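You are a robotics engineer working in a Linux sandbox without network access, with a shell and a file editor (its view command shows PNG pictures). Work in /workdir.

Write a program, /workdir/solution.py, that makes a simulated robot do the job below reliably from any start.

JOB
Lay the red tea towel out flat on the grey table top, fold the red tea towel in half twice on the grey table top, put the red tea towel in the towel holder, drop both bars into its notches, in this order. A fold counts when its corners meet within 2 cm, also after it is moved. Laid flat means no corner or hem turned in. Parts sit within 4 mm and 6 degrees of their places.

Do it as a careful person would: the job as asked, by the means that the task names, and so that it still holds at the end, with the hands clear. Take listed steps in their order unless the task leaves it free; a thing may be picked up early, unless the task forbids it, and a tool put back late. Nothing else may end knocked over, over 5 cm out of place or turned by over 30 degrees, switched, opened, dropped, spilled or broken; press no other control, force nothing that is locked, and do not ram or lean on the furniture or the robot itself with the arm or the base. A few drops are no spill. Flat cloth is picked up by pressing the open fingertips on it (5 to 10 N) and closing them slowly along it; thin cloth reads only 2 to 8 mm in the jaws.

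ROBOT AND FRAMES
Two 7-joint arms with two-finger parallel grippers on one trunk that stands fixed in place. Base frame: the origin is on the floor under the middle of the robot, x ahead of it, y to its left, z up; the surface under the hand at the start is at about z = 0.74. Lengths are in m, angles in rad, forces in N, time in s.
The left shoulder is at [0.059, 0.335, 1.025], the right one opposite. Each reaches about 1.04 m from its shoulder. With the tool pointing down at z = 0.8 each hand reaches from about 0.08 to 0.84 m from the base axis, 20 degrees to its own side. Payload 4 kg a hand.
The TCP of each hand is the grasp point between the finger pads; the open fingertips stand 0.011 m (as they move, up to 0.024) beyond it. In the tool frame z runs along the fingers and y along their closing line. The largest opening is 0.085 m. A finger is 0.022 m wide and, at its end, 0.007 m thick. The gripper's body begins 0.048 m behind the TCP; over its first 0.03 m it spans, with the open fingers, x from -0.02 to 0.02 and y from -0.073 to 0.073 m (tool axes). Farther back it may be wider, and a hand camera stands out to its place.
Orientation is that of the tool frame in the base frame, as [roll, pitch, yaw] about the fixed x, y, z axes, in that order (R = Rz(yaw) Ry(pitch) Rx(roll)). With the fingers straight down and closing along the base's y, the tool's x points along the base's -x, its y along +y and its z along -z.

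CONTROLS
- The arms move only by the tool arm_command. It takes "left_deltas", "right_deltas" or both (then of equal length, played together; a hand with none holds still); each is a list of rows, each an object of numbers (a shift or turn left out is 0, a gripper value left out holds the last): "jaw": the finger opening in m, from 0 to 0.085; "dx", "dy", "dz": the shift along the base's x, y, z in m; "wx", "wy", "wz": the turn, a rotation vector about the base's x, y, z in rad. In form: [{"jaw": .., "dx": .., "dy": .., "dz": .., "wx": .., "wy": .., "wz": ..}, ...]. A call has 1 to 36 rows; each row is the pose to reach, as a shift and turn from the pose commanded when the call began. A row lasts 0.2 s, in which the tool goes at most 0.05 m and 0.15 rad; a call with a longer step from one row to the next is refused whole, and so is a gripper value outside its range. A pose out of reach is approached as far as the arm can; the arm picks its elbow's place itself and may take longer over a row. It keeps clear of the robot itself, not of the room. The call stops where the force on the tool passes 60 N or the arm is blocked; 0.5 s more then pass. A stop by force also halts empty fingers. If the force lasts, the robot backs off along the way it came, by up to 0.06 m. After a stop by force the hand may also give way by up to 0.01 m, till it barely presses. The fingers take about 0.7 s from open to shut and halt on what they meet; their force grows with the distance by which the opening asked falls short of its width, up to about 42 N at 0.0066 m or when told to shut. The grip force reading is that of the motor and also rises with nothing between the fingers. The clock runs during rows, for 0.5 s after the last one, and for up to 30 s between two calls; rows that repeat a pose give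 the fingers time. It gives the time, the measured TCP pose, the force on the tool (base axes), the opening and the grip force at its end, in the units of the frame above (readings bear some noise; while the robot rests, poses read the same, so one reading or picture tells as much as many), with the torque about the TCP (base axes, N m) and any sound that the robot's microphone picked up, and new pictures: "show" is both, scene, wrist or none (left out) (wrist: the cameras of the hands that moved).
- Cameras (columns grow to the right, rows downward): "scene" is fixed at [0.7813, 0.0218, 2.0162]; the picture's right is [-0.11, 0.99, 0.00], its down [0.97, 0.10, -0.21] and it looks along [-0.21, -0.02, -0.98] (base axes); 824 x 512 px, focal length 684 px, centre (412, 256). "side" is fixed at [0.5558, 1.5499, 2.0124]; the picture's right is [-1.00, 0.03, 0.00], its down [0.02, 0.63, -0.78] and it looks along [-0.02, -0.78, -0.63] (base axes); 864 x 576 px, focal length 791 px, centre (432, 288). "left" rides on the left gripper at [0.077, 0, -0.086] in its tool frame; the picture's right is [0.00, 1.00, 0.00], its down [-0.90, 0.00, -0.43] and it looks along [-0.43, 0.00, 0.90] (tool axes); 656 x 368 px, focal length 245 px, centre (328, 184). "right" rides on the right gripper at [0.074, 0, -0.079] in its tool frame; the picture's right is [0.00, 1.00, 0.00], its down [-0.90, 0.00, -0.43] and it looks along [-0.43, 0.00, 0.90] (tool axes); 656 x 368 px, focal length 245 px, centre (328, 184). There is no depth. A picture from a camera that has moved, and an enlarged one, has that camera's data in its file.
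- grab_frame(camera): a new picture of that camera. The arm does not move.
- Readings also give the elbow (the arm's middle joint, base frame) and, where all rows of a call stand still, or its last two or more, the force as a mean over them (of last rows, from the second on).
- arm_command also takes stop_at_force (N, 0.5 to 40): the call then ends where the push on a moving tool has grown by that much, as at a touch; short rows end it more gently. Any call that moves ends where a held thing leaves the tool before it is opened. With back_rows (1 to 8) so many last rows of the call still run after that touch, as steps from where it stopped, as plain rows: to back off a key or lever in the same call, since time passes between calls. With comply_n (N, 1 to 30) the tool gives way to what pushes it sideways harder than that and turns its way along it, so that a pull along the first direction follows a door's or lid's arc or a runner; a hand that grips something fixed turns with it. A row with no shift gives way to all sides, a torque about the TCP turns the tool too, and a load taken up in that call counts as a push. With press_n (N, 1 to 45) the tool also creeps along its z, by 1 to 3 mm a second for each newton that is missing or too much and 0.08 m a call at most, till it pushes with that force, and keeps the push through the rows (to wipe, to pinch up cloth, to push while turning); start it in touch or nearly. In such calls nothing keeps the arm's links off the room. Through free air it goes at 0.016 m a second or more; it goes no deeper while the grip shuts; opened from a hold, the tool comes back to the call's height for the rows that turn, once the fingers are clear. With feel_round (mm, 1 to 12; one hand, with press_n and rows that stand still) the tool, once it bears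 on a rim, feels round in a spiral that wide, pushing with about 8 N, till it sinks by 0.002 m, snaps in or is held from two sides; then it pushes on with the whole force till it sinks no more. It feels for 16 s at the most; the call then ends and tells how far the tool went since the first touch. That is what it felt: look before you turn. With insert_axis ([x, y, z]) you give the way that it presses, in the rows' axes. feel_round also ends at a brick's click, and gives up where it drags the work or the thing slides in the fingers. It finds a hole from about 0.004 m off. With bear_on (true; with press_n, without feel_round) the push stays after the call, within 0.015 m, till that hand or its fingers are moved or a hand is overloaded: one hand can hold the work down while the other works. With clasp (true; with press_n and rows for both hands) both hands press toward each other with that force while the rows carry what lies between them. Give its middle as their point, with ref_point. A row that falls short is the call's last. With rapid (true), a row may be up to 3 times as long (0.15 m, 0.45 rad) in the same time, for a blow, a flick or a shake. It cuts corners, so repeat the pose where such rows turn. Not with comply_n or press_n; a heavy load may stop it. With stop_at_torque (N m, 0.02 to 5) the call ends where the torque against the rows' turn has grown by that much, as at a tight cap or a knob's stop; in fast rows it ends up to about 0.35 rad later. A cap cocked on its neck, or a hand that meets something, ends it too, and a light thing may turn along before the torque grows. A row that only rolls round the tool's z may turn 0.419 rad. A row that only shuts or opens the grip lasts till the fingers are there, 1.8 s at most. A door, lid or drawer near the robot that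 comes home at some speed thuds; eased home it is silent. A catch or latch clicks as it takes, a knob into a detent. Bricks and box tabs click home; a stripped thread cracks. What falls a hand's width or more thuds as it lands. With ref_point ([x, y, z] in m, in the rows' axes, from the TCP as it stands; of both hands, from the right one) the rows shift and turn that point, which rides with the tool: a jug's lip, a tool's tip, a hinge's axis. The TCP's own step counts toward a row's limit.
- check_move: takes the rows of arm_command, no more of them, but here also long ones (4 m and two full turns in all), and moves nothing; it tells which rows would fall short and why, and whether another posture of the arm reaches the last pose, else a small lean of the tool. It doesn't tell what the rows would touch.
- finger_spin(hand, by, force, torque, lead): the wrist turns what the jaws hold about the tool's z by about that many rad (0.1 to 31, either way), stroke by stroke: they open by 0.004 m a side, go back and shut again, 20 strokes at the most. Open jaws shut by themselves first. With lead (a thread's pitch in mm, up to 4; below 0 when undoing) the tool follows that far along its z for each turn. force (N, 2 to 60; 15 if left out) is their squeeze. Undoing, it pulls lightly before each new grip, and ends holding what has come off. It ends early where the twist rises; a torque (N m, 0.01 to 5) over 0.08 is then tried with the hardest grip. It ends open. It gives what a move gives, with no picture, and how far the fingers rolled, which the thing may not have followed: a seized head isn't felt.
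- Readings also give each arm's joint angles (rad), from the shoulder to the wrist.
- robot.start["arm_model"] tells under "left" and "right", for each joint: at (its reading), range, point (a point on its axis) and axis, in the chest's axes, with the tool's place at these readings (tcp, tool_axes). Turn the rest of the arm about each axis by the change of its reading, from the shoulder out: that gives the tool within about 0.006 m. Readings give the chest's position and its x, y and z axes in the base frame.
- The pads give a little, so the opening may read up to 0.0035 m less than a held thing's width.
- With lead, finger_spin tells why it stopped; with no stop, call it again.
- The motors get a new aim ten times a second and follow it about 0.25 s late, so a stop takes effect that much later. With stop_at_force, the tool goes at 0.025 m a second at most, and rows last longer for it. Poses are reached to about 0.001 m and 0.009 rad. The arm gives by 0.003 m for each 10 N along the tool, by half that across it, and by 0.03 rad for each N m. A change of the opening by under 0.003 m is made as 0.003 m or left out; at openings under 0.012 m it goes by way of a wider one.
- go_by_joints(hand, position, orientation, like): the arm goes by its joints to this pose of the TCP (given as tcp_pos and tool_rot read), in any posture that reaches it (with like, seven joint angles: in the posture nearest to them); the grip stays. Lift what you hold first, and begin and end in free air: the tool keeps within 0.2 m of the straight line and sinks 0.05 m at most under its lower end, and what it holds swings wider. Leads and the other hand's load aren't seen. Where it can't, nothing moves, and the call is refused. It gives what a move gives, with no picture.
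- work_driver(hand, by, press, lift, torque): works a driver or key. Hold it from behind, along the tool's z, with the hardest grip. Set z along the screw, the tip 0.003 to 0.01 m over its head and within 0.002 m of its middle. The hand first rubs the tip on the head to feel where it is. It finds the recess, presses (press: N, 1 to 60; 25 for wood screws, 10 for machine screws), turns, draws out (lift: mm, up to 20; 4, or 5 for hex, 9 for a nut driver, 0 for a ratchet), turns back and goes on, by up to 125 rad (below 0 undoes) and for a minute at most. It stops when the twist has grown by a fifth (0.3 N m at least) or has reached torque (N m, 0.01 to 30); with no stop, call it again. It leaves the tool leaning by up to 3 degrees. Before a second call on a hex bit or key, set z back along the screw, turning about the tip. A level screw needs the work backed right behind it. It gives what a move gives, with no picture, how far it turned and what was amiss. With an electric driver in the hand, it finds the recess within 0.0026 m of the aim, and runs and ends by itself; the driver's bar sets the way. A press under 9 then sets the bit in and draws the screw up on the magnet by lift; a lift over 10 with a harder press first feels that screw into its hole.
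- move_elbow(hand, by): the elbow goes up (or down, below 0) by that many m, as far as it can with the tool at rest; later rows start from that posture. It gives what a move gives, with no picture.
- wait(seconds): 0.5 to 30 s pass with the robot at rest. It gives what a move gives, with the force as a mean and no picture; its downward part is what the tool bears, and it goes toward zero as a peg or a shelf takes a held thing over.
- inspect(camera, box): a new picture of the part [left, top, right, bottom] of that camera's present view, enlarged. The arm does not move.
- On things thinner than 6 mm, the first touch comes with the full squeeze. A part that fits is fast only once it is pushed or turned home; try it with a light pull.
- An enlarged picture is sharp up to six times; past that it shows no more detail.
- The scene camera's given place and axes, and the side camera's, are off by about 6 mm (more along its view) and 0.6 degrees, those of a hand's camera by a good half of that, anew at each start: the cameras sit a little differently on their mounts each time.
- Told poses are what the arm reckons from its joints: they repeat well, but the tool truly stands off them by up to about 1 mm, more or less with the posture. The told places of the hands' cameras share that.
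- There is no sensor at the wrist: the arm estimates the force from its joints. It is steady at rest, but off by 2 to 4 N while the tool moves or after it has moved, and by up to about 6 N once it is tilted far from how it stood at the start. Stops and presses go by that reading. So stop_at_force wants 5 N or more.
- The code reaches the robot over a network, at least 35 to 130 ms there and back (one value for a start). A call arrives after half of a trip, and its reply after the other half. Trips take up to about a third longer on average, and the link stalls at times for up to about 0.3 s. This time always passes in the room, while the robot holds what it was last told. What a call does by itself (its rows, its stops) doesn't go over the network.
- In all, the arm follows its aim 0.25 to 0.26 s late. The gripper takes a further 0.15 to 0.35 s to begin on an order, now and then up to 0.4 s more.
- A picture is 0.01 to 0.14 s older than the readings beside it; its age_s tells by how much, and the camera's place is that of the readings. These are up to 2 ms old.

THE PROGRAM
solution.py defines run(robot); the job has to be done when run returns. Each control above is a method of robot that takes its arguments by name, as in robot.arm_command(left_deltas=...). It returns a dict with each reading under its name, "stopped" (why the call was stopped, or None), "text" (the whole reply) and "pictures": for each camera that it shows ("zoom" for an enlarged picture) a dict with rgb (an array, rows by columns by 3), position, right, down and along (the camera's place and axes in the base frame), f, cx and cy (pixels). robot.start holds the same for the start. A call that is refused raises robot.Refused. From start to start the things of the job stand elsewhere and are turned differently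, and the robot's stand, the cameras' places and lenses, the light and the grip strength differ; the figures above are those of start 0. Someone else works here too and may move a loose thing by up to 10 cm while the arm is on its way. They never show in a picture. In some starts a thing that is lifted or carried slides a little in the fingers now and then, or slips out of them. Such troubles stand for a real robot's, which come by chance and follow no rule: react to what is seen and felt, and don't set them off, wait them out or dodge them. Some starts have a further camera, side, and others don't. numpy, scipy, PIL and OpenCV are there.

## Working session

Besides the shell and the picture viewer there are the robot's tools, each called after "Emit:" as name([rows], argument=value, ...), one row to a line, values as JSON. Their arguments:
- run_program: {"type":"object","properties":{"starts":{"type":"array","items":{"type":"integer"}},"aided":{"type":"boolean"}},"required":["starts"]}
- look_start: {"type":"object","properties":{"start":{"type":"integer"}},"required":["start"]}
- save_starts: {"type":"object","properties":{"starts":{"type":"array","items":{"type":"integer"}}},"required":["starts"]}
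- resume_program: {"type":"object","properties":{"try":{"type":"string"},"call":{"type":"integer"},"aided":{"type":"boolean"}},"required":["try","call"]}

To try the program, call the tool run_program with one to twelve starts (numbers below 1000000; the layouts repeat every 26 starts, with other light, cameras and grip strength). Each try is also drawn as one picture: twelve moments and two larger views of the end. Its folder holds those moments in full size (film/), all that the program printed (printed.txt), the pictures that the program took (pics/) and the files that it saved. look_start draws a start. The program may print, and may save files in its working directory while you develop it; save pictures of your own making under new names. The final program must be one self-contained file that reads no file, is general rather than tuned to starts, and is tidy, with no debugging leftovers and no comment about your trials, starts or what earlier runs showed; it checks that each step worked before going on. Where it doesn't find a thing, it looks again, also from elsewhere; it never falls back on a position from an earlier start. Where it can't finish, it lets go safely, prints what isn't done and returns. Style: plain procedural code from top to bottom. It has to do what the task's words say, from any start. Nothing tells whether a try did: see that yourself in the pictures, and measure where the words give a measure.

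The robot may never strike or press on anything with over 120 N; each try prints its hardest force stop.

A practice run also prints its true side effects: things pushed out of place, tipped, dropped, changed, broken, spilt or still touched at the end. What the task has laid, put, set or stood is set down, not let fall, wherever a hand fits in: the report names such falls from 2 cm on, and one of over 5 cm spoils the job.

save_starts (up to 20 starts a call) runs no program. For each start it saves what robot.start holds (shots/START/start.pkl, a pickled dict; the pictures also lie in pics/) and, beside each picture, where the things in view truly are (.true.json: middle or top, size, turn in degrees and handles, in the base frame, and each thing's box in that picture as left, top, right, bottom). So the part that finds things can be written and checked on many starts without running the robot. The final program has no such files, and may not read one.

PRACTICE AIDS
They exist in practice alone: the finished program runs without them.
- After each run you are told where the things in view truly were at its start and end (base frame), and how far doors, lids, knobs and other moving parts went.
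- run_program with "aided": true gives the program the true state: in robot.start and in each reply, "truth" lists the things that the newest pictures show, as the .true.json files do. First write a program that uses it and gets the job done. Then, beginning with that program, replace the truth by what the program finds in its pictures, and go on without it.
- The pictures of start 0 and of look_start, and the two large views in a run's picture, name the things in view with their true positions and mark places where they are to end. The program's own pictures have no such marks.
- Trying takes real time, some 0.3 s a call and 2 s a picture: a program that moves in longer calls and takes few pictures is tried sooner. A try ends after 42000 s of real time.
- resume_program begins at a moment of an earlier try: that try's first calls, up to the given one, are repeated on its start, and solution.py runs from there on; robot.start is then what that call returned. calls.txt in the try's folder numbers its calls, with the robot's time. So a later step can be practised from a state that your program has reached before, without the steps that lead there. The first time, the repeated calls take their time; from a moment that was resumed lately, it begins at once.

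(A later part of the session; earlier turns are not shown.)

```bash
cd /workdir; cat core.py
```

```text
import math

import cv2
import numpy as np
from scipy import ndimage, optimize
from scipy.spatial.transform import Rotation

HANDS = ("left", "right")
OTHER = {"left": "right", "right": "left"}
SIDE = {"left": 1.0, "right": -1.0}
SHOULDER = {"left": np.array([0.06, 0.333, 1.025]), "right": np.array([0.06, -0.333, 1.025])}
UPPER_ARM, FOREARM, ARM_RADIUS, WRIST_TO_TIP, TCP_TO_TIP = 0.4208, 0.3143, 0.048, 0.3335, 0.024
HAND_BALLS = np.array([[0, -0.02, -0.02, 0.02], [0, 0.02, -0.02, 0.02], [0, -0.045, -0.075, 0.027], [0, 0.045, -0.075, 0.027],
                       [0, 0, -0.12, 0.04], [0, 0, -0.17, 0.042], [0, 0, -0.22, 0.045], [0, 0, -0.275, 0.046], [0.076, 0, -0.12, 0.023],
                       [0.047, -0.025, -0.18, 0.026], [0.047, 0.025, -0.18, 0.026], [-0.046, 0, -0.128, 0.027]])
CAMERA = np.array([0.076, 0.0, -0.107])
DOWN = np.diag([-1.0, 1.0, -1.0])
UP = np.array([0.0, 0.0, 1.0])
TOP, TABLE = 0.74, (0.69, 0.998)
LONG, SHORT, FIRM, BOTH_HALVES = 0.50, 0.345, 0.0016, 0.003
HOLDER, RIM, NOTCH_AT, NOTCH_FLOOR = np.array([0.252, 0.332]), 0.029, 0.07, 0.046
BAR, SHAFT, CAP, CARRY = 0.28, 0.014, 0.022, 0.09
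SWING = ((0.05, 0.02, 0.075, 0.15), (0.17, 0.06, 0.135, 0.5), (0.335, 0.1, 0.175, 0.95), (0.5, 0.125, 0.19, 1.57), (0.65, 0.135, 0.185, 2.0),
         (0.77, 0.14, 0.165, 2.3), (0.8, 0.135, 0.125, 2.45), (0.88, 0.065, 0.12, 2.8), (0.93, 0.02, 0.118, 3.05), (0.975, 0.008, 0.06, math.pi),
         (1.0, 0.0, 0.01, math.pi))
EVERYWHERE = (np.array([0.15, -1.1]), np.array([1.15, 0.7]))
S = {"mount": {hand: np.zeros(6) for hand in HANDS}, "calibrated": False, "wall": -2.0}


class Trouble(Exception):
    """The job cannot go on."""


class Retry(Exception):
    """A step went wrong and has to begin again with a new look."""


# ---------------------------------------------------------------- geometry

def norm(v):
    return float(np.linalg.norm(v))


def unit(v):
    v = np.asarray(v, float)
    return v / (norm(v) + 1e-12)


def along(angle):
    return np.array([np.cos(angle), np.sin(angle)])


def heading(v):
    return math.atan2(v[1], v[0])


def across(v):
    return np.array([-v[1], v[0]])


def wrap(angle, period=2 * math.pi):
    return (angle + period / 2) % period - period / 2


def at(xy, height):
    """The point that lies so high over the table top."""
    return np.array([xy[0], xy[1], TOP + height])


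def turn(vector):
    return cv2.Rodrigues(np.asarray(vector, float))[0]


def turn_vector(matrix):
    return Rotation.from_matrix(matrix).as_rotvec()


def tool_axes(yaw, lean):
    """Fingers down, turned by yaw (0: camera toward the robot), then leant so that they point along lean."""
    return turn([lean[1], -lean[0], 0.0]) @ turn([0.0, 0.0, yaw]) @ DOWN


def yaw_and_lean(axes, about):
    """The yaw, wound as near to about as can be, and the lean of a tool with these axes."""
    lean = unit(axes[:2, 2]) * math.acos(np.clip(-axes[2, 2], -1, 1))
    yaw = heading(tool_axes(0.0, lean).T @ axes[:, 1] * [-1, 1, 1]) - math.pi / 2
    return {"yaw": about + wrap(yaw - about), "lean": lean}


# ---------------------------------------------------------------- reach

def posture(hand, tip, axes):
    """Shoulder-to-wrist distance and wrist bend, with the elbow up."""
    z = axes[:, 2]
    wrist = tip - WRIST_TO_TIP * z - SHOULDER[hand]
    span = norm(wrist)
    rise = math.acos(np.clip((UPPER_ARM ** 2 + span ** 2 - FOREARM ** 2) / (2 * UPPER_ARM * span), -1, 1))
    out = wrist / span
    elbow = UPPER_ARM * (math.cos(rise) * out + math.sin(rise) * unit(UP - out[2] * out))
    return span, math.acos(np.clip(unit(wrist - elbow) @ z, -1, 1))


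def reach_lean(hand, tip, lean=(0.0, 0.0), way=None, most=1.6):
    """The lean nearest to the wished one, changed along way, with which the arm reaches tip; None if none does."""
    outward = unit((tip - SHOULDER[hand])[:2])
    way = outward if way is None else way * np.sign(way @ outward + 1e-9)
    lean = np.asarray(lean, float)
    sign = -1.0 if posture(hand, tip, tool_axes(0.0, lean))[0] < 0.275 else 1.0
    for extra in np.arange(0.0, most, 0.02):
        span, bend = posture(hand, tip, tool_axes(0.0, lean + sign * extra * way))
        if 0.275 <= span <= 0.712 and bend <= 1.9:
            return lean + sign * extra * way
    return None


def yaw_room(hand, tip, yaw):
    """How far the last joint stays from its ends."""
    return math.pi - abs(yaw - heading(tip - SHOULDER[hand]) - math.pi)


def pick_yaw(hand, tip, closing, near=None, then=()):
    """A yaw that shuts the fingers along closing and leaves room for the later (tip, turn) pairs."""
    near = S[hand]["yaw"] if near is None else near
    first = wrap(heading(closing) - math.pi / 2, math.pi)

    def cost(yaw):
        room = min([yaw_room(hand, tip, yaw)] + [yaw_room(hand, p, yaw + by) for p, by in then])
        return abs(yaw - near) + 40 * max(0.0, 0.3 - room)

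    return min((first + k * math.pi for k in range(-1, 4)), key=cost)


# ---------------------------------------------------------------- the arms' postures

def joints_of(hand):
    return np.array(S["now"][hand + "_joint angles"], float)


def arm_at(hand, joints):
    """The places of the arm's joints and of its TCP, the tool's axes, and how the tool follows each joint."""
    model, rotation, shift = S["arms"][hand], np.eye(3), np.array(S["now"]["chest position"], float)
    points, axes = [], []
    for point, axis, angle in zip(model["point"], model["axis"], joints - model["at"]):
        points.append(rotation @ point + shift)
        axes.append(rotation @ axis)
        rotation = turn(axes[-1] * angle) @ rotation
        shift = points[-1] - rotation @ point
    points, axes = np.array(points + [rotation @ model["tcp"] + shift]), np.array(axes)
    return points, rotation @ np.transpose(model["tool_axes"]), np.hstack([np.cross(axes, points[-1] - points[:-1]), axes]).T


def follow(hand, joints, state):
    """The joint angles that the arm takes for a hand state: it turns its joints as little as it can."""
    aim = tool_axes(state["yaw"], state["lean"])
    for _ in range(2):
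        points, axes, slopes = arm_at(hand, joints)
        error = np.r_[state["tip"] - TCP_TO_TIP * aim[:, 2] - points[-1], turn_vector(aim @ axes.T)]
        joints = joints + slopes.T @ np.linalg.solve(slopes @ slopes.T + 1e-4 * np.eye(6), error)
    return joints


def forecast(hand, joints, path):
    return np.array([joints := follow(hand, joints, state) for state in path])


def wall_gap(hand, course):
    """How near the elbow comes to the wall along the table's right edge."""
    return min(arm_at(hand, joints)[0][3, 1] for joints in course) - ARM_RADIUS - S["wall"]


def strain(hand, course):
    """How far the arm comes too near the wall or its joints' ends, or is left with its elbow aside; 0 if all is easy."""
    low, high = np.transpose(S["arms"][hand]["range"])
    ends = max(0.0, 0.07 - np.min([course - low, high - course]))
    return 40 * max(0.0, 0.045 - wall_gap(hand, course)) + 10 * ends + max(0.0, abs(course[-1, 2]) - 0.6)


def set_elbow(hand, path):
    """Swings the elbow, with the hand where it is, to the place from which the path is easiest; in small steps if it holds something."""
    choices = {0: joints_of(hand)}
    for sense in (1, -1):
        joints, swing = choices[0], sense * np.eye(7)[2]
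        for step in range(1, 22):
            idle = np.linalg.svd(arm_at(hand, joints)[2])[2][-1]
            swing = idle * np.sign(idle @ swing)
            choices[sense * step] = joints = follow(hand, joints + 0.1 * swing, S[hand])

    def cost(step):
        course = forecast(hand, choices[step], [S[hand]] + path[::-2][::-1])
        aside = np.abs(course[:, 2])
        return strain(hand, course) + 0.2 * (aside.mean() + aside[-1]) + 0.005 * abs(step)

    best, now = min(range(-21, 22, 3), key=cost), S["now"]
    for step in range(best, 0, -np.sign(best) * (3 if holds(hand) else 12) or 1)[::-1]:
        try:
            note(S["robot"].go_by_joints(hand=hand, position=now[hand + "_tcp_pos"], orientation=now[hand + "_tool_rot"], like=choices[step].tolist()))
        except S["robot"].Refused as why:
            log("   elbow refused", str(why)[:150])
            return
        log("   elbow", hand, choices[0][2], choices[step][2], joints_of(hand)[2], round(S["now"]["time_s"] - now["time_s"], 1), S["now"]["stopped"])


def clearance(joints):
    """The least gap between the two hands and arms."""
    balls = []
    for hand in HANDS:
        points, axes, _ = arm_at(hand, joints[hand])
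        arm = np.vstack([np.linspace(points[5], points[3], 7), np.linspace(points[3], points[1], 8)])
        balls.append((np.vstack([points[-1] + (HAND_BALLS[:, :3] + TCP_TO_TIP * UP) @ axes.T, arm]), np.r_[HAND_BALLS[:, 3], [ARM_RADIUS] * len(arm)]))
    (p, r), (q, s) = balls
    return float(np.min(np.linalg.norm(p[:, None] - q, axis=2) - r[:, None] - s))


def prepare(paths):
    """Sets the elbows of hands in free air for their paths, and makes sure that the arms meet neither the wall nor each other."""
    count = len(next(iter(paths.values())))
    courses = {hand: np.tile(joints_of(hand), (count + 1, 1)) for hand in HANDS}
    for hand, path in paths.items():
        courses[hand] = forecast(hand, joints_of(hand), [S[hand]] + path)
        if S[hand]["tip"][2] > TOP + 0.075 and strain(hand, courses[hand][1:]) > (0.4 if holds(hand) else 0.0):
            set_elbow(hand, path)
            courses[hand] = forecast(hand, joints_of(hand), [S[hand]] + path)
        watch(hand, courses[hand])
        if wall_gap(hand, courses[hand]) < min(0.008, wall_gap(hand, courses[hand][:1]) - 0.003):
            raise Retry("an elbow would meet the wall")
    gaps = [clearance({hand: courses[hand][i] for hand in HANDS}) for i in range(count + 1)]
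    if min(gaps) < 0.03: log("   tight", min(gaps), int(np.argmin(gaps)), count)
    if min(gaps) < min(0.005, gaps[0] - 0.003):
        raise Retry("the arms would meet")


# ---------------------------------------------------------------- moving

def note(reply, zoomed=None):
    """Keeps the newest readings, and corrects the hand cameras' pictures by what is known of their mounts."""
    if "left_tcp_pos" in reply:
        S["now"] = reply
    pics = reply.get("pictures") or {}
    for name, hand in (("left", "left"), ("right", "right"), ("zoom", zoomed)):
        if name in pics and hand in HANDS:
            pics[name] = {**remounted(pics[name], S["mount"][hand]), "jaw": width(hand)}
    if "truth" in reply:
        S["truth"] = reply["truth"]
    return reply


def tool_pose(hand):
    now = S["now"]
    return np.array(now[hand + "_tcp_pos"], float), Rotation.from_euler("xyz", now[hand + "_tool_rot"]).as_matrix()


def tip_of(hand):
    tcp, axes = tool_pose(hand)
    return tcp + TCP_TO_TIP * axes[:, 2]


def width(hand):
    return S["now"][hand + "_width"]


def holds(hand):
    return S[hand]["jaw"] == 0.0 and width(hand) > 0.0007


def read_hand(hand):
    """Takes the hand's place, yaw and lean from the readings; the yaw's winding comes from the last joint."""
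    about = heading(tip_of(hand) - SHOULDER[hand]) + math.pi - SIDE[hand] * joints_of(hand)[6]
    if hand in S and abs(about - S[hand]["yaw"]) > 2.0: log("   winding", hand, about, S[hand]["yaw"])
    S[hand] = {"tip": tip_of(hand), **yaw_and_lean(tool_pose(hand)[1], about), "jaw": S.get(hand, {}).get("jaw")}


def play(paths, **options):
    """Plays lists of hand states, one for each row, in as many calls as it takes."""
    count = len(next(iter(paths.values())))
    prepare(paths)
    size = math.ceil(count / math.ceil(count / 36))
    for first in range(0, count, size):
        rows = {}
        for hand, path in paths.items():
            tcp, axes = tool_pose(hand)
            rows[hand + "_deltas"] = []
            for state in path[first:first + size]:
                aim = tool_axes(state["yaw"], state["lean"])
                step = np.r_[state["tip"] - TCP_TO_TIP * aim[:, 2] - tcp, turn_vector(aim @ axes.T)]
                row = dict(zip(("dx", "dy", "dz", "wx", "wy", "wz"), map(float, step)))
                if state["jaw"] is not None:
                    row["jaw"] = float(state["jaw"])
                rows[hand + "_deltas"].append(row)
        last = first + size >= count
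        try:
            reply = note(S["robot"].arm_command(**rows, **{k: v for k, v in options.items() if last or k != "show"}))
        except S["robot"].Refused as why:
            raise Retry(str(why)) from why
        missed = 0.0
        trace(rows, options)
        for hand, path in paths.items():
            S[hand] = dict(path[min(first + size, count) - 1])
            miss = norm(tip_of(hand) - S[hand]["tip"])
            if miss > 0.008 or reply["stopped"]:
                log("   off", hand, round(miss, 4), (reply["stopped"] or "")[:60], [x[:400] for x in reply["text"].split("\n") if "short" in x])
            missed = max(missed, miss)
            read_hand(hand)
        if reply["stopped"] and "stop_at_force" in options and "left the tool" not in reply["stopped"]:
            break
        if reply["stopped"] or missed > 0.05:
            raise Retry(reply["stopped"] or "a hand fell short of its goal")
    return reply


def go_home():
    """Takes each arm, by its joints, to the posture in which it began."""
    start, done = S["robot"].start, []
    for hand in HANDS * 2:
        try:
            if hand not in done:
                note(S["robot"].go_by_joints(hand=hand, position=start[hand + "_tcp_pos"], orientation=start[hand + "_tool_rot"], like=start[hand + "_joint angles"]))
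                done.append(hand)
        except S["robot"].Refused as why:
            log("   home refused", str(why)[:150])
            continue
        read_hand(hand)


def between(hand, a, b, part):
    state = {k: a[k] + (b[k] - a[k]) * part for k in ("tip", "yaw", "lean")}
    lean = reach_lean(hand, state["tip"], state["lean"])
    state["lean"] = state["lean"] if lean is None else lean
    state["jaw"] = b["jaw"]
    return state


def row_load(a, b, speed):
    """The step from one hand state to the next, as a part of what one row may hold."""
    ra, rb = tool_axes(a["yaw"], a["lean"]), tool_axes(b["yaw"], b["lean"])
    shift = norm(b["tip"] - a["tip"] - TCP_TO_TIP * (rb[:, 2] - ra[:, 2]))
    return max(shift / (0.2 * speed), norm(turn_vector(rb @ ra.T)) / 0.14)


def move(goals, speed=0.23, hold=0, **options):
    """Moves the hands together through their lists of goals (tip, yaw, lean, jaw; what is left out stays)."""
    goals = {h: g if isinstance(g, list) else [g] for h, g in goals.items()}
    ends = {h: dict(S[h]) for h in goals}
    paths = {h: [dict(S[h])] for h in goals}
    for leg in range(max(len(g) for g in goals.values())):
        starts = ends
        ends = {h: {**starts[h], **(g[leg] if leg < len(g) else {})} for h, g in goals.items()}
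        for end in ends.values():
            end["tip"], end["lean"] = np.asarray(end["tip"], float), np.asarray(end["lean"], float)
        parts = np.linspace(0.0, 1.0, 13)
        fine = {h: [paths[h][-1]] + [between(h, starts[h], ends[h], p) for p in parts[1:]] for h in goals}
        loads = np.max([[row_load(a, b, speed) for a, b in zip(f, f[1:])] for f in fine.values()], axis=0)
        total = np.r_[0.0, np.cumsum(loads + 1e-6)]
        for place in np.interp(np.linspace(0.0, total[-1], math.ceil(total[-1]) + 1)[1:], total, range(13)):
            i = min(int(place), 11)
            for h, f in fine.items():
                state = {k: f[i][k] + (f[i + 1][k] - f[i][k]) * (place - i) for k in ("tip", "yaw", "lean")}
                paths[h].append({**state, "jaw": ends[h]["jaw"]})
    return play({h: p[1:] + [p[-1]] * hold for h, p in paths.items()}, **options)


# ---------------------------------------------------------------- seeing

def project(pic, points):
    d = np.asarray(points, float) - pic["position"]
    depth = np.maximum(d @ pic["along"], 1e-6)
    return np.stack([pic["cx"] + pic["f"] * (d @ pic["right"]) / depth, pic["cy"] + pic["f"] * (d @ pic["down"]) / depth], -1)


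def remounted(pic, fix):
    """The picture with its camera shifted and turned a little, both in the camera's own axes."""
    axes = np.array([pic["right"], pic["down"], pic["along"]], float)
    return {**pic, "position": pic["position"] + fix[:3] @ axes, **dict(zip(("right", "down", "along"), turn(fix[3:]) @ axes))}


def grab(camera):
    return note(S["robot"].grab_frame(camera=camera))["pictures"][camera]


def enlarged(hand, pic, points):
    """A new, enlarged picture of the part of pic that holds the points."""
    px, size = project(pic, points), pic["rgb"].shape[1::-1]
    box = np.r_[np.clip(px.min(0), 0, np.subtract(size, 60)), np.clip(px.max(0), 60, size)]
    return note(S["robot"].inspect(camera=hand, box=[int(v) for v in box]), hand)["pictures"]["zoom"]


def over(hand, xy, yaw, height, ahead=0.17):
    """The goal at which the hand's camera is so high over the table and sees xy a little ahead, leaning round it for reach."""
    outward = unit(xy - SHOULDER[hand][:2])
    for angle in sorted(np.arange(-0.5, 0.9, 0.02), key=abs):
        axes = tool_axes(yaw, angle * outward)
        ray = axes @ [-ahead, 0.0, 1.0]
        tip = at(xy, 0.0) + ray * height / ray[2] - axes @ CAMERA
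        span, bend = posture(hand, tip, axes)
        if 0.28 <= span <= 0.708 and bend <= 1.88:
            return {"tip": tip, "yaw": yaw, "lean": angle * outward}
    raise Retry("a place to be looked at is out of reach")


def look(goals):
    """Moves the hands to their goals and gives their cameras' pictures."""
    reply = move(goals, hold=1, show="wrist")
    return {h: reply["pictures"][h] if h in reply["pictures"] else grab(h) for h in goals}


def disc(radius):
    return cv2.getStructuringElement(cv2.MORPH_ELLIPSE, (2 * radius + 1, 2 * radius + 1))


def sample(pic, points):
    """The picture's colours at a grid of points, and which of them it shows clear of the hand's own fingers."""
    px = (project(pic, points) - 0.5).astype(np.float32)
    rows, cols = pic["rgb"].shape[:2]
    shown = (px[..., 0] > 0) & (px[..., 0] < cols - 1) & (px[..., 1] > 0) & (px[..., 1] < rows - 1)
    if "jaw" in pic:
        u, v = np.abs(px[..., 0] - pic["cx"]) / pic["f"], (px[..., 1] - pic["cy"]) / pic["f"]
        gap = 4.0 * pic["jaw"]
        shown &= (v < 0.11) | (u > 0.12 + gap + 1.25 * (v - 0.11)) | ((u < gap - 0.05) & (v < 0.55))
    return cv2.remap(np.asarray(pic["rgb"], np.float32), px[..., 0], px[..., 1], cv2.INTER_LINEAR), shown


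def from_above(pic, low, high, height, cell):
    """The picture redrawn on a level plane (rows along x, columns along y), and where it has something to show."""
    x, y = np.meshgrid(np.arange(low[0], high[0], cell), np.arange(low[1], high[1], cell), indexing="ij")
    return sample(pic, np.stack([x, y, np.full_like(x, TOP + height)], -1))


def tints(rgb, shown):
    """Redness, yellowness and brightness as logarithms, each against the grey of the table."""
    r, g, b = np.moveaxis(np.log(rgb + 6.0), -1, 0)
    red, yellow, light = r - g, g - b, g
    grey = shown & (red < 0.24) & (yellow < 0.3) & (light > np.percentile(light[shown], 90) - 0.7)
    if grey.sum() < 50:
        grey = shown
    return [c - np.median(c[grey]) for c in (red, yellow, light)]


def cloth_view(pics, low, high, height=0.002, cell=0.001):
    """The towel seen from above in one or more pictures: its mask, its outline, and where nothing is known."""
    best = None
    for pic in pics:
        rgb, shown = from_above(pic, low, high, height, cell)
        if shown.sum() < 500:
            continue
        red, yellow, light = tints(cv2.GaussianBlur(rgb, (0, 0), 0.8), shown)
        dark = ((light < -0.8) & (red < 0.25)).astype(np.uint8)
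        dark = cv2.dilate(cv2.morphologyEx(dark, cv2.MORPH_OPEN, disc(9)), disc(5))
        x, y = np.ogrid[low[0]:high[0]:cell, low[1]:high[1]:cell]
        range_ = np.sqrt((x - pic["position"][0]) ** 2 + (y - pic["position"][1]) ** 2 + (pic["position"][2] - TOP) ** 2)
        layer = np.dstack([np.where(shown & (dark == 0), 1.0 / range_, 0.0), red, yellow, light, rgb])
        best = layer if best is None else np.where(layer[..., :1] > best[..., :1], layer, best)
    if best is None:
        return None
    known, red, yellow, light = best[..., 0] > 0, best[..., 1], best[..., 2], best[..., 3]
    strong = (known & (red > 0.5) & (yellow < 0.3 * red)).astype(np.uint8)
    strong = cv2.morphologyEx(strong, cv2.MORPH_OPEN, disc(2))
    pale = known & (red > 0.085) & (yellow < 0.6 * red + 0.06) & (cv2.dilate(strong, disc(13)) > 0)
    mask = cv2.morphologyEx(((strong > 0) | pale).astype(np.uint8), cv2.MORPH_OPEN, disc(1))
    mask = cv2.morphologyEx(np.pad(mask, 14), cv2.MORPH_CLOSE, disc(13))[14:-14, 14:-14].copy()
    contours = cv2.findContours(mask, cv2.RETR_EXTERNAL, cv2.CHAIN_APPROX_NONE)[0]
    contour = max(contours, key=cv2.contourArea, default=None)
    if contour is None or cv2.contourArea(contour) * cell ** 2 < 0.0006:
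        return None
    mask = cv2.drawContours(np.zeros_like(mask), [contour], -1, 1, -1)
    cells = contour[:, 0, ::-1]
    edge = cv2.erode(np.pad(known, 1).astype(np.uint8), disc(5))[1:-1, 1:-1][cells[:, 0], cells[:, 1]] > 0
    ring = ndimage.gaussian_filter1d(cells * cell + low, 1.5, axis=0, mode="wrap")
    run = np.r_[0.0, np.cumsum(np.linalg.norm(np.diff(ring, axis=0), axis=1))]
    even = np.arange(0.0, run[-1], 0.001)
    outline = np.stack([np.interp(even, run, ring[:, k]) for k in (0, 1)], -1)
    free = np.interp(even, run, edge.astype(float)) > 0.99
    if np.sum(outline[:, 0] * np.roll(outline[:, 1], -1) - outline[:, 1] * np.roll(outline[:, 0], -1)) < 0:
        outline, free = outline[::-1], free[::-1]
    return {"mask": mask, "known": known, "outline": outline, "free": free, "low": np.array(low), "cell": cell, "rgb": best[..., 4:],
            "red": red, "area": mask.sum() * cell ** 2, "middle": np.array(ndimage.center_of_mass(mask)) * cell + low}


def fit_line(points):
    """A point, the direction from the first point to the last, and the scatter about the line."""
    middle = points.mean(0)
    way = np.linalg.svd(points - middle, full_matrices=False)[2][0]
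    way = way * np.sign(way @ (points[-1] - points[0]) + 1e-12)
    return middle, way, float(np.std((points - middle) @ across(way)))


def crossing(p, u, q, v):
    return p + u * ((q - p) @ across(v)) / (u @ across(v) + 1e-12)


def straight_run(view, index, step):
    """How many outline points on from index, in the sense of step, stay on one straight line."""
    line = view["outline"]
    points = line[(index + step * np.arange(8, min(640, len(line) // 2))) % len(line)]
    run = 0
    for n in range(12, len(points), 4):
        chord = unit(points[n] - points[0])
        if np.abs((points[:n] - points[0]) @ across(chord)).max() > 0.003 + 0.000018 * n:
            break
        run = n
    return run + 8


def weave_match(view, xy, way, radius=0.033):
    """How the checks round xy run: the size of the number tells how plainly, its real part how well along and across way."""
    i, j = np.round((xy - view["low"]) / view["cell"]).astype(int)
    r = int(radius / view["cell"])
    box = np.s_[max(i - r, 0):max(i + r, 2), max(j - r, 0):max(j + r, 2)]
    inside = cv2.erode(view["mask"] & view["known"], disc(3))[box]
    if inside.sum() < 200:
        return 0j
    dx, dy = np.gradient(cv2.GaussianBlur(view["red"][box], (0, 0), 1.5))
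    weight = (dx ** 2 + dy ** 2) * inside
    return np.sum(weight * np.exp(4j * (np.arctan2(dy, dx) - heading(way)))) / (weight.sum() + 1e-9)


def find_tips(view):
    """The pointed places of the outline, each with its two edges and whether it is a flat corner of the towel."""
    line, count = view["outline"], len(view["outline"])
    ahead, behind = np.roll(line, -22, 0) - line, line - np.roll(line, 22, 0)
    bend = np.arctan2(behind[:, 0] * ahead[:, 1] - behind[:, 1] * ahead[:, 0], np.sum(ahead * behind, 1))
    tips = []
    for i in np.flatnonzero((bend > 0.7) & (bend == ndimage.maximum_filter1d(bend, 41, mode="wrap"))):
        if not view["free"][(i + np.arange(-20, 21)) % count].all():
            continue
        runs = [straight_run(view, i, s) for s in (1, -1)]
        (p, u, su), (q, v, sv) = (fit_line(line[(i + s * np.arange(8, np.clip(n - 10, 50, 80))) % count]) for s, n in zip((1, -1), runs))
        angle = math.acos(np.clip(u @ v, -1, 1))
        point = crossing(p, u, q, v) if 0.9 < angle < 2.3 else line[i]
        blunt = float(np.min(np.linalg.norm(line - point, axis=1)))
        point = point if blunt < 0.012 else line[i]
        inward = unit(unit(p - line[i]) + unit(q - line[i]))
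        weave = weave_match(view, point + 0.05 * inward, along(heading(inward) + math.pi / 4))
        around = point + 0.08 * along(np.linspace(0.0, 2 * math.pi, 72, endpoint=False)).T
        bulk = 4 * np.mean(ndimage.map_coordinates(view["mask"], ((around - view["low"]) / view["cell"]).T, order=0))
        tips.append({"point": point, "inward": inward, "edges": (u, v), "angle": angle, "blunt": blunt, "weave": weave.real, "plain": abs(weave), "bulk": bulk,
                     "runs": [n * 0.001 for n in runs], "ends": [line[(i + s * n) % count] for s, n in zip((1, -1), runs)],
                     "clean": abs(angle - math.pi / 2) < 0.27 and blunt < 0.01 and max(su, sv) < 0.0017 and weave.real > 0.42})
    return tips
```

Emit:
resume_program(try="058_start13", call=76, aided=true)

```text
start 13: the program ran to its end; ended at 287 s after 33 calls; force stops 0; side effects: red towel is still touched; picture: runs/060_start13/film.png
truly, at the start (base frame, m): red tea towel middle [0.476, 0.128, 0.765], its own corners [[0.43, 0.209, 0.746], [0.386, 0.098, 0.741], [0.46, 0.003, 0.782], [0.596, 0.232, 0.741]], 19% lying open; grey table top top [0.628, -0.024, 0.74], turned -90.0 degrees; towel holder top [0.568, -0.324, 0.748], turned -90.0 degrees; dark wooden bar middle [0.334, -0.237, 0.751], turned 6.0 degrees; dark wooden bar middle [0.403, -0.319, 0.751], turned -180.0 degrees; towel holder middle [0.568, -0.324, 0.77], turned -90.0 degrees
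truly, at the end (base frame, m): red tea towel middle [0.325, 0.074, 0.852], its own corners [[0.265, 0.067, 0.685], [0.279, 0.057, 0.694], [0.333, 0.225, 0.818], [0.369, 0.22, 0.84]], 12% lying open; grey table top top [0.628, -0.024, 0.74], turned -90.0 degrees; towel holder top [0.568, -0.324, 0.748], turned -90.0 degrees; dark wooden bar middle [0.334, -0.237, 0.751], turned 6.0 degrees; dark wooden bar middle [0.403, -0.319, 0.751], turned -180.0 degrees; scrap dish middle [0.393, 0.584, 0.751], turned -90.0 degrees
```

```bash
cd /workdir; cat fold.py; cat main.py; cat dev.py; cat exp.py; cat tools/solution_full.py
```

```text
# ---------------------------------------------------------------- folding

def pinch_ridge(spots, closing, gap, base=0.0):
    """Presses both fingertips of each hand on the cloth and shuts them evenly, so that a ridge rises at its spot."""
    goals = {}
    for hand, xy in spots.items():
        yaw = pick_yaw(hand, at(xy, 0.0), closing, near=side_yaw(hand))
        lean = level_lean(hand, xy, yaw)
        if lean is None:
            raise Retry("the towel is out of reach")
        low = 0.008 - finger_short(gap) + 0.011 * math.sin(norm(lean))
        goals[hand] = [{"tip": at(xy, base + height), "yaw": yaw, "lean": lean, "jaw": gap} for height in (0.06, 0.02, low)]
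    move(goals, speed=0.18)
    play({h: [{**S[h], "jaw": gap * k} for k in [1.0] * 6 + list(np.linspace(1, 0, 8)[1:]) + [0.0]] for h in spots}, press_n=8)
    st("shut")


def strip_y():
    """Where along y the doubled towel is laid: as near the robot's middle as the table allows."""
    return np.clip(0.05, S["table"]["middle"], S["table"]["left"] - LONG / 2 - 0.02)


def first_fold(box):
    """Lifts the flat towel by its long middle line, so that it hangs doubled, and draws it in over the table's edge."""
    middle, way, table = box["middle"], box["way"], S["table"]
    for inset, gap in ((0.016, 0.034), (0.022, 0.04), (0.016, 0.03)):
        pinch_ridge({h: middle + SIDE[h] * way * (box["length"] / 2 - inset) for h in HANDS}, across(way), gap)
        if lifts(HANDS):
            break
    else:
        raise Retry("the towel's middle cannot be pinched")
    span, y = norm(S["left"]["tip"] - S["right"]["tip"]), strip_y()
    move({h: {**goal, "yaw": side_yaw(h)} for h, goal in pair(middle[0], 0.21, span - 0.006, y).items()}, speed=0.15); st("hang")
    check_hold(*HANDS)
    draw_in(span - 0.003, SHORT / 2, table["front"] + SHORT / 2 - 0.01, 0.01, y)
    let_go(jaw=0.014)


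def to_edge(strip):
    """Takes the doubled towel by the ends of its fold and draws it in again, but leaves its hems hanging over the table's edge."""
    way, out, view = strip["way"], -across(strip["way"]), strip["view"]
    inside, jobs = strip["middle"] + out * (strip["breadth"] / 2 - 0.03), {}
    for hand in HANDS:
        point = inside + SIDE[hand] * way * (edge_from(view, inside, SIDE[hand] * way, 0.012) - 0.018)
        jobs[hand] = (point + out * edge_from(view, point, out, 0.01), -out, 0.024, side_yaw(hand) + heading(out))
    pinch(jobs)
    if not lifts(HANDS):
        raise Retry("the doubled towel is not firmly held")
    span, y = norm(S["left"]["tip"] - S["right"]["tip"]), strip_y()
    move({h: {**goal, "yaw": side_yaw(h)} for h, goal in pair(S["table"]["near"] + 0.1, 0.21, span - 0.004, y).items()}, speed=0.15)
    draw_in(span - 0.002, SHORT / 2, S["table"]["near"] + 0.125, 0.007, y)
    ends = [S[hand]["tip"][:2] for hand in HANDS]
    loosen(HANDS)
    return ends


def raise_flap(edge):
    """Pinches the fold's left end and bends it back, so that it stays raised and a finger can later push against it."""
    def bent(aside, angle):
        tip = at(edge - [0.023, 0.0], 0.003 + 0.011 * abs(math.sin(aside)) + 0.007 * math.sin(angle))
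        return {"tip": tip, **yaw_and_lean(turn([0.0, -angle, 0.0]) @ tool_axes(math.pi / 2, (0.0, aside)), math.pi / 2)}

    def cost(choice):
        spans = [posture("left", g["tip"], tool_axes(g["yaw"], g["lean"]))[0] for g in (bent(choice[0], choice[1] * k) for k in (0.0, 0.5, 1.0))]
        return 10 * (min(spans) < 0.278) + abs(choice[0]) - 3 * choice[1]

    aside, angle = min(((a, b) for a in np.linspace(-0.55, 0.55, 23) for b in np.linspace(0.1, 0.55, 10)), key=cost)
    log("flap lean", np.array([angle, aside]))
    pinch({"left": (edge, along(math.pi), 0.024, math.pi / 2)}, aside)
    check_hold("left")
    move({"left": [bent(aside, angle * k) for k in (0.5, 1.0, 0.5, 0.0)]}); st("bent")
    loosen(["left"]); jw("left", "flap")


def loosen(hands):
    """Opens the hands a little, away from the cloth that lies behind them, and lifts them."""
    move({h: [{"jaw": 0.012, "tip": S[h]["tip"] + [0.004, 0.0, 0.001]}, {}, {}, {}, {"tip": at(S[h]["tip"] + [0.004, 0.0, 0.0], 0.06)}] for h in hands})


def see_fold(hand, guess, side, inset, yaw):
    """Looks at the left (side 1) or right (side -1) end of the fold; gives the point of its edge that lies so far from that end."""
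    pic = look({hand: {**over(hand, guess, yaw, 0.24, 0.2), "jaw": 0.06}})[hand]
    view, outward = cloth_view([pic], guess - 0.13, guess + 0.13, 0.008), along(side * math.pi / 2)
    if view is not None:
        point = guess - [0.025, 0.0] - 0.035 * outward
        point = point + outward * (edge_from(view, point, outward, 0.008) - inset)
        edge = point + [edge_from(view, point, along(0.0), 0.01), 0.0]
        show("fold", view, marks=[guess, edge], pics=[pic]); log("fold end", guess, edge)
        if norm(edge - guess - [0.012, 0.0]) < 0.035:
            return edge
    raise Retry("the towel is not where it was")


def take_fold(hand, edge, depth, yaw):
    return pinch({hand: (edge, along(math.pi), depth, yaw)})


def second_fold(end, start):
    """Swings the right end of the doubled towel over onto its left end, with its corners outside the table's edge, and takes both ends."""
    move({"right": [{"tip": at(start, 0.15)}, park("right", start[1])]})
    raise_flap(see_fold("left", end, 1, 0.018, 0.5 * math.pi))
    edge = see_fold("left", end, 1, 0.018, 0.5 * math.pi); st("E2")
    if not take_fold("left", see_fold("left", start, -1, 0.018, 1.5 * math.pi), 0.023, 1.5 * math.pi):
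        raise Retry("the towel's right end is not firmly held")
    return swing(edge)


def swing(edge):
    start, end = S["left"]["tip"][:2], edge - [0.02, 0.0]
    legs = [{"tip": at(start + part * (end - start) - [back, 0.0], height), "yaw": 1.5 * math.pi - angle, "lean": (0.0, 0.0)} for part, back, height, angle in SWING]
    if P["jaws"]:
        for a, b in ((0, 7), (7, 9)):
            move({"left": legs[a:b]}, speed=0.15); st("swing"); zoom("scene", at(end - [0.06, 0.16], 0.05), 0.18, "swing")
        legs = legs[9:]
    move({"left": legs}, speed=0.15); st("door"); jw("left", "landed")
    check_hold("left")
    for depth in (0.026, 0.03, 0.026):
        loosen(["left"]); jw("left", "loose")
        if P["jaws"]: zoom("scene", at(end - [0.06, 0.08], 0.0), 0.16, "door")
        take_fold("left", edge, depth, 0.5 * math.pi); jw("left", "pair")
        spot = S["left"]["tip"]
        move({"left": {"tip": at(spot, 0.04)}}, speed=0.1, hold=1); st("try"); jw("left", "try")
        both = width("left") > BOTH_HALVES
        move({"left": {"tip": at(spot, 0.008)}}, speed=0.1)
        if both:
            return (start + end) / 2 + [0.0, 0.02]
    raise Retry("only one half of the folded towel is held")


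def square_up(crease):
    """Takes the other end of the first fold too, lets the layers hang straight, and lays the towel down beside the holder."""
    table = S["table"]
    edge = see_fold("right", crease, -1, 0.032, math.pi / 2)
    for depth in (0.03, 0.037, 0.044):
        if take_fold("right", edge, depth, math.pi / 2):
            break
        jw("right", "weak")
        let_go(["right"])
    else:
        raise Retry("the folded towel is not firmly held")
    jw("right", "C")
    span, y = norm(S["left"]["tip"] - S["right"]["tip"]) - 0.002, max(table["middle"] - 0.06, -0.2)
    move(pair(table["near"] + 0.07, 0.21, span, y, lean=(0.0, 0.0), yaw=math.pi / 2), speed=0.15, hold=2)
    st("hang"); log("gaps", gaps()); jw("left", "hang")
    check_hold(*HANDS)
    if width("left") < BOTH_HALVES:
        raise Retry("only one half of the folded towel is held")
    end = np.clip(S["holder"][0] + 0.07, table["front"] + 0.19, 0.68)
    draw_in(span, SHORT / 2, end, 0.012, y)
    let_go(jaw=0.03)
    move({"left": park("left", y + 0.1)})
    return np.array([end - 0.07, y])


def see_stack(hand, middle, way, base=0.0):
    """Looks at the twice folded towel from above; gives the rectangle that fits it."""
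    for _ in range(4):
        pic = look({hand: {**over(hand, middle, math.pi + wrap(heading(way) - math.pi / 2, math.pi), 0.32, 0.2), "jaw": 0.085}})[hand]
        view = cloth_view([pic], middle - 0.3, middle + 0.3, base + 0.008)
        if view is None:
            break
        show("stack", view, pics=[pic]); log("gaps", gaps())
        if view["free"].all() and norm(view["middle"] - middle) < 0.04:
            return outline_box(view, way)
        middle = view["middle"]
    raise Retry("the folded towel is not seen whole")


def check_shape(box, length, breadth, slack, what):
    """Makes sure that the outline is a rectangle of about that size, as it is only when the layers lie on each other."""
    if max(abs(box["length"] - length), abs(box["breadth"] - breadth), box["short"] - 0.003, box["spill"] - 0.002) > slack:
        raise Retry("the corners of the %s do not meet" % what)


def trail(hold, course, end, down):
    """Points (xy, course) on which to lead the towel, like a trailer, until it lies straight along down behind end."""
    axle, path = hold - 0.17 * along(course), []
    while not path or (end - hold) @ along(down) > 0.0025 and len(path) < 250:
        wish = down - math.atan((axle - end) @ across(along(down)) / 0.12)
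        hold = hold + 0.005 * along(course + np.clip(2.5 * wrap(wish - course), -0.9, 0.9))
        course += wrap(heading(hold - axle) - course)
        axle = hold - 0.17 * along(course)
        path.append((hold, course))
    return path[::-6][::-1]


def into_holder(box):
    """Takes the folded towel by the middle of its second fold and leads it over the holder's side wall, its open end trailing."""
    way, holder = box["way"], S["holder"]
    down = holder[2] - math.pi / 2
    edge = box["middle"] + way * edge_from(box["view"], box["middle"], way, 0.015)
    if not pinch({"right": (edge, -way, 0.027, heading(way) + 1.5 * math.pi)}):
        raise Retry("the folded towel is not firmly held")
    jw("right", "carry")
    end = holder[:2] + along(down) * (box["length"] / 2 - 0.02)
    goals = []
    for i, (xy, course) in enumerate(trail(S["right"]["tip"][:2], heading(way), end, down)):
        height = min(0.03 * (i + 1.5), np.interp(norm(end - xy), [0.0, 0.03, 0.12, 0.2], [0.024, 0.035, 0.065, 0.07]))
        goals.append({"tip": at(xy, height), "yaw": course + 1.5 * math.pi, "lean": (0.0, 0.0)})
    for part in (goals[:2], goals[2:]):
        if part:
            move({"right": part}, speed=0.12); st("carry"); log("gaps", gaps())
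        check_hold("right")
    let_go(["right"], jaw=0.03)


def check_in_holder(length, breadth):
    """Makes sure that the towel lies inside the holder's walls, folded as it was."""
    holder = S["holder"]
    box = see_stack("right", holder[:2], along(holder[2] - math.pi / 2), 0.008); st("in")
    own = (box["view"]["outline"] - holder[:2]) @ np.array([along(holder[2]), across(along(holder[2]))]).T
    if np.any(np.abs(own) > HOLDER / 2 - 0.008):
        raise Retry("the towel does not lie inside the holder")
    check_shape(box, length, breadth, P["slack3"], "towel in the holder")


def fetch_back():
    """Lifts the towel out of the holder or off its wall, if it lies there, and puts it on the free part of the table."""
    for _ in range(4):
        holder, _ = see_holder()
        pic = look({"right": over("right", holder[:2] + [0.0, 0.1], math.pi, 0.44, 0.22)})["right"]
        view = cloth_view([pic], holder[:2] - 0.3, holder[:2] + [0.3, 0.55], 0.015)
        show("fetch", view)
        if view is None:
            return
        cells = np.argwhere(view["mask"][::4, ::4]) * 4
        points, depth = cells * view["cell"] + view["low"], ndimage.distance_transform_edt(view["mask"])[tuple(cells.T)] * view["cell"]
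        beyond = np.max(np.abs((points - holder[:2]) @ np.array([along(holder[2]), across(along(holder[2]))]).T) - HOLDER / 2, axis=1)
        if beyond.min() > 0.0:
            return
        best = np.argmax(np.minimum(depth, 0.03) + np.minimum(np.abs(beyond), 0.06))
        move({"left": park("left", S["table"]["middle"])})
        pinch_ridge({"right": points[best]}, [0.0, 1.0], 0.05, 0.016 if beyond[best] < 0 else 0.006)
        if holds("right"):
            move({"right": {"tip": at(points[best], 0.55)}}, speed=0.15)
        put_down()
# ---------------------------------------------------------------- the job

def find_holder():
    """Finds the holder roughly in the first pictures, or else in new ones with the hands moved aside."""
    pics = [S["now"]["pictures"][name] for name in ("scene", "right", "left")]
    for y in (0.45, 0.15, None):
        for pic in pics:
            if (pose := rough_holder(pic, *EVERYWHERE)) is not None:
                return pose
        if y is not None:
            pics = list(look({h: {"tip": at([0.4, SIDE[h] * y], 0.4), "yaw": math.pi} for h in HANDS}).values()) + [grab("scene")]
    raise Trouble("the holder is not found")


def table_edges(pics):
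    x, y = S["holder"][:2]
    return np.array([table_edge(pics, (0.12, y + 0.26), (x - 0.1, y + 0.7), 0, 1),
                     table_edge(pics, (x - 0.2, y + 0.55), (x + 0.25, y + 1.0), 1, -1)], float)


def set_zone(near, left, right):
    S["wall"] = left - TABLE[1]
    S["table"] = {"near": near, "front": max(near + 0.035, 0.37), "far": near + TABLE[0], "left": left, "right": right,
                  "middle": max((left + right) / 2, right + LONG / 2 + 0.025)}


def find_zone(scene):
    """Finds the table's near and left edges and the room that holder and bars leave; an edge counts once two looks agree on it."""
    x, y = S["holder"][:2]
    seen = [table_edges([scene])]
    near, left = np.where(np.isnan(seen[0]), (x - 0.3, y + 0.8), seen[0])
    set_zone(near, left, y + HOLDER[1] / 2)
    edges = np.full(2, np.nan)
    for step in (0.1, 0.03, 0.17, 0.0):
        seen.append(table_edges(survey_pictures(S["table"]["front"] + step)))
        edges = np.where(np.isnan(edges) & (np.abs(seen[-1] - seen[:-1]) < 0.035).any(0), seen[-1], edges)
        log("edges", seen[0], seen[-1])
        if not np.isnan(edges).any():
            break
    else:
        raise Trouble("the table's edges are not found")
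    xy = S["holder"][:2] - [0.12, 0.0]
    pic = look({"right": over("right", xy, math.pi, 0.47)})["right"]
    pose = rough_holder(pic, xy - 0.4, xy + 0.4)
    S["holder"] = S["holder"] if pose is None else pose
    ends = [bar[1] + abs(math.sin(bar[2])) * BAR / 2 for bar in rough_bars(pic, xy - 0.4, xy + 0.4)]
    set_zone(*edges, max([p[1] for p in box_corners(S["holder"], HOLDER, 0.0)] + ends))
    log("zone", {k: round(float(v), 3) for k, v in S["table"].items()}, S["holder"], np.array(ends))


def stow_towel():
    """Lays the towel flat, folds it twice and puts it in the holder; whenever a check fails, it begins again."""
    for _ in range(P["attempts"]):
        carried = False
        try:
            flat = lay_flat(); log("FLAT")
            length, breadth = flat["length"] / 2, flat["breadth"] / 2
            first_fold(flat); log("FOLD1")
            strip = measure(survey(), 0.004)
            check_shape(strip, flat["length"] + 0.001, breadth, P["slack1"], "first fold")
            middle = square_up(second_fold(*to_edge(strip))); log("FOLD2")
            down = along(see_holder()[0][2] - math.pi / 2)
            stack = see_stack("right", middle, down); st("stack")
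            check_shape(stack, length, breadth, P["slack2"], "second fold")
            carried = True
            into_holder(stack); log("IN")
            check_in_holder(length, breadth)
            return
        except Retry as why:
            log("AGAIN:", str(why)[:70])
            if carried:
                let_go(["right"])
                fetch_back()
            recover()
    raise Trouble("the towel does not lie folded in the holder")
import time, pickle, os, re
T0=time.time()
START=int(re.search(r'start(\d+)',os.getcwd()).group(1)) if 'start' in os.getcwd() else -1
def log(*a):
    with open('log.txt','a') as f: print(*[np.round(x,3).tolist() if isinstance(x,np.ndarray) else round(x,4) if isinstance(x,float) else x for x in a],file=f)
def begin(robot):
    S['robot']=robot; note(robot.start); S['arms']=robot.start['arm_model']
    for h in HANDS: read_hand(h)
    S['cams']=dict(robot.start.get('pictures') or {})
def cam(name):
    if name not in S['cams']:
        S['cams'][name]=note(S['robot'].grab_frame(camera=name))['pictures'][name]
    return S['cams'][name]
def thing(name,key=None):
    return [t for t in S['truth'] if t['name']==name and (key is None or key in t)]
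def tc(): return np.array(thing('red tea towel')[0]['own_corners'])
def st(tag):
    n=S['now']; t=thing('red tea towel') if 'truth' in S else None
    log(f"[{tag}] t={n['time_s']} real={time.time()-T0:.0f}", *(f"{h[0]}:{np.round(tip_of(h),3).tolist()} y{math.degrees(S[h]['yaw']):.0f} w={n[h+'_width']} F={n[h+'_contact_force']}" for h in HANDS))
    if t and tag[0]!='_': log('      ',t[0]['own_corners'],t[0]['lies_open'],t[0]['top_z'], {k:v for k,v in t[0].items() if k not in ('name','centre','corners','top_z','own_corners','lies_open','box')} or '')
NS=[0]
def keep(tag,rgb):
    NS[0]+=1; cv2.imwrite(f'v{NS[0]:02d}_{tag}.jpg',np.clip(rgb,0,255).astype(np.uint8)[...,::-1],[cv2.IMWRITE_JPEG_QUALITY,90])
def zoom(name,c,r,tag=None):
    if name=='side' and 'side' not in S['cams']: name='scene'
    pic=cam(name); u=project(pic,c); k=pic['f']*r/((np.array(c)-pic['position'])@pic['along']); h,w=pic['rgb'].shape[:2]
    b=[max(0,u[0]-k*w/h),max(0,u[1]-k),min(w,u[0]+k*w/h),min(h,u[1]+k)]
    try: p=note(S['robot'].inspect(camera=name,box=[int(x) for x in b]))['pictures']['zoom']
    except Exception as e: log('zoom failed',e); return None
    if tag: keep(tag,p['rgb'])
    return p
def snap(name,tag=None):
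    p=note(S['robot'].grab_frame(camera=name))['pictures'][name]
    if tag: keep(tag,p['rgb'])
    return p
def draw(view,tips=(),marks=()):
    im=np.ascontiguousarray(np.clip(view['rgb'],0,255).astype(np.uint8)); im[~view['known']]//=3
    P=lambda p:tuple(int(round(x)) for x in ((np.asarray(p)[:2]-view['low'])/view['cell'])[::-1])
    for p,f in zip(view['outline'][::2],view['free'][::2]): cv2.circle(im,P(p),0,(0,255,0) if f else (255,0,255))
    for t in tips:
        for e in t['edges']: cv2.line(im,P(t['point']),P(t['point']+0.03*e),(0,0,255),1)
        cv2.putText(im,f"{math.degrees(t['angle']):.0f} b{t['blunt']*1000:.0f} w{t['weave']:.1f} {t['runs'][0]*100:.0f}/{t['runs'][1]*100:.0f}",(min(P(t['point'])[0],im.shape[1]-140),P(t['point'])[1]),0,0.45,(0,255,255) if t['clean'] else (255,255,0),1)
    for m in marks: cv2.circle(im,P(m),4,(0,255,255),1)
    return im
def show(tag,view,tips=(),marks=(),pics=None):
    if view is None: log('no view',tag); return
    if 'truth' in S and thing('red tea towel'): marks=list(marks)+list(tc())
    keep(tag,draw(view,tips,marks))
    if pics: pickle.dump((pics,S.get('truth')),open(f'v{NS[0]:02d}_{tag}.pkl','wb'))
def jaws(h,tag):
    if not P.get('jaws'): return
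    p=note(S['robot'].inspect(camera=h,box=[228,150,428,262]))['pictures']['zoom']; keep(tag+h[0],p['rgb'])
P=dict(flap=0.5,tries=9,attempts=1,explicit=int(START in (3,13)),slack1=0.009,slack2=0.012,slack3=0.015,jaws=0)
def jw(h,tag): keep(tag,note(S['robot'].inspect(camera=h,box=[218,126,438,250]))['pictures']['zoom']['rgb'])
def set_table(tb):
    near=tb[0]-0.345; S['wall']=tb[1]-0.499
    S['table']=dict(right=tb[1]-0.134,near=near,far=tb[0]+0.345,left=tb[1]+0.499,middle=tb[1]+0.183,front=max(near+0.035,0.37))
def gaps():
    if 'truth' not in S or not thing('red tea towel'): return ''
    c=tc(); return np.round([norm(c[i]-c[j]) for i,j in ((0,1),(3,2),(0,3),(1,2),(0,2),(1,3))],3)
def truth_of(name):
    return [(t['centre'],t['yaw'],t.get('tilt')) for t in thing(name,'centre')] if 'truth' in S else ''
def dump(tag,pic):
    pickle.dump((pic,S.get('truth')),open(f'v{NS[0]:02d}_{tag}.pkl','wb'))
def restore(robot,folder,jaws=None):
    import ast
    S['robot']=robot; note(robot.start); S['cams']={}; S['arms']=robot.start.get('arm_model') or pickle.load(open('/workdir/shots/13/start.pkl','rb'))['arm_model']
    for h in HANDS:
        read_hand(h); S[h]['jaw']=0.0 if width(h)<0.012 else None
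    lines=open(f'/workdir/runs/{folder}/log.txt').read().split('\n')
    z=[l for l in lines if l.startswith('zone')][0]
    S['table']=ast.literal_eval(z[5:z.index('}')+1]); S['holder']=np.array(ast.literal_eval(z[z.index('}')+2:z.index(']')+1]))
    S['wall']=S['table']['left']-TABLE[1]
    m=[np.array(ast.literal_eval(l[6:l.index(']')+1])) for l in lines if l.startswith('mount')]
    if m: S['mount']=dict(zip(HANDS,m)); S['calibrated']=True
    with open('log.txt','a') as f:
        print(z,file=f)
        for l in lines:
            if l.startswith('mount'): print(l,file=f)
TR=[]
def trace(rows,options):
    n=S['now']; TR.append((rows,{k:v for k,v in options.items()},{k:v for k,v in n.items() if k.endswith(('angles','elbow','tcp_pos','tool_rot')) or k=='time_s'}))
    pickle.dump(TR,open('joints.pkl','wb'))
def watch(hand,course):
    low,high=np.transpose(S['arms'][hand]['range']); room=np.minimum(course-low,high-course).min(0); w=wall_gap(hand,course)
    if room.min()<0.05 or w<0.03: log('   watch',hand,'joint',int(room.argmin())+1,float(room.min()),'wall',float(w))
def on_plane(pic, pixels, z):
    px = np.asarray(pixels, float)
    ray = pic["along"] + ((px[..., :1] - pic["cx"]) * pic["right"] + (px[..., 1:] - pic["cy"]) * pic["down"]) / pic["f"]
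    return pic["position"] + ray * (z - pic["position"][2]) / ray[..., 2:]
def saved_view(folder):
    import glob
    pics,_=pickle.load(open(sorted(glob.glob(f'/workdir/runs/{folder}/v*_measure.pkl'))[-1],'rb')); return zone_view(pics,0.004)
def jz(h,tag): keep(tag,note(S['robot'].inspect(camera=h,box=[258,150,398,229]))['pictures']['zoom']['rgb'])
def tryit(f,*a,**k):
    try: return f(*a,**k)
    except Retry as e: log('RETRY',str(e)[:70])
def next_variant():
    q=open('/workdir/queue.txt').read().strip().split('\n'); open('/workdir/queue.txt','w').write('\n'.join(q[1:])+'\n')
    log('VARIANT',q[0]); P.update(eval('dict('+q[0]+')'))
for f in ('core','find','cloth','fold','bars','main','dev','exp'): exec(open(f'/workdir/{f}.py').read())
def run(robot):
    begin(robot)
    try:
        S['holder']=find_holder(); find_zone(robot.start['pictures']['scene'])
        stow_towel()
        drop_bars(); log('BARS')
    except (Trouble,Retry) as why: log('TROUBLE',why)
    st('end'); log('gaps',gaps(),truth_of('towel holder'),truth_of('dark wooden bar'))
```

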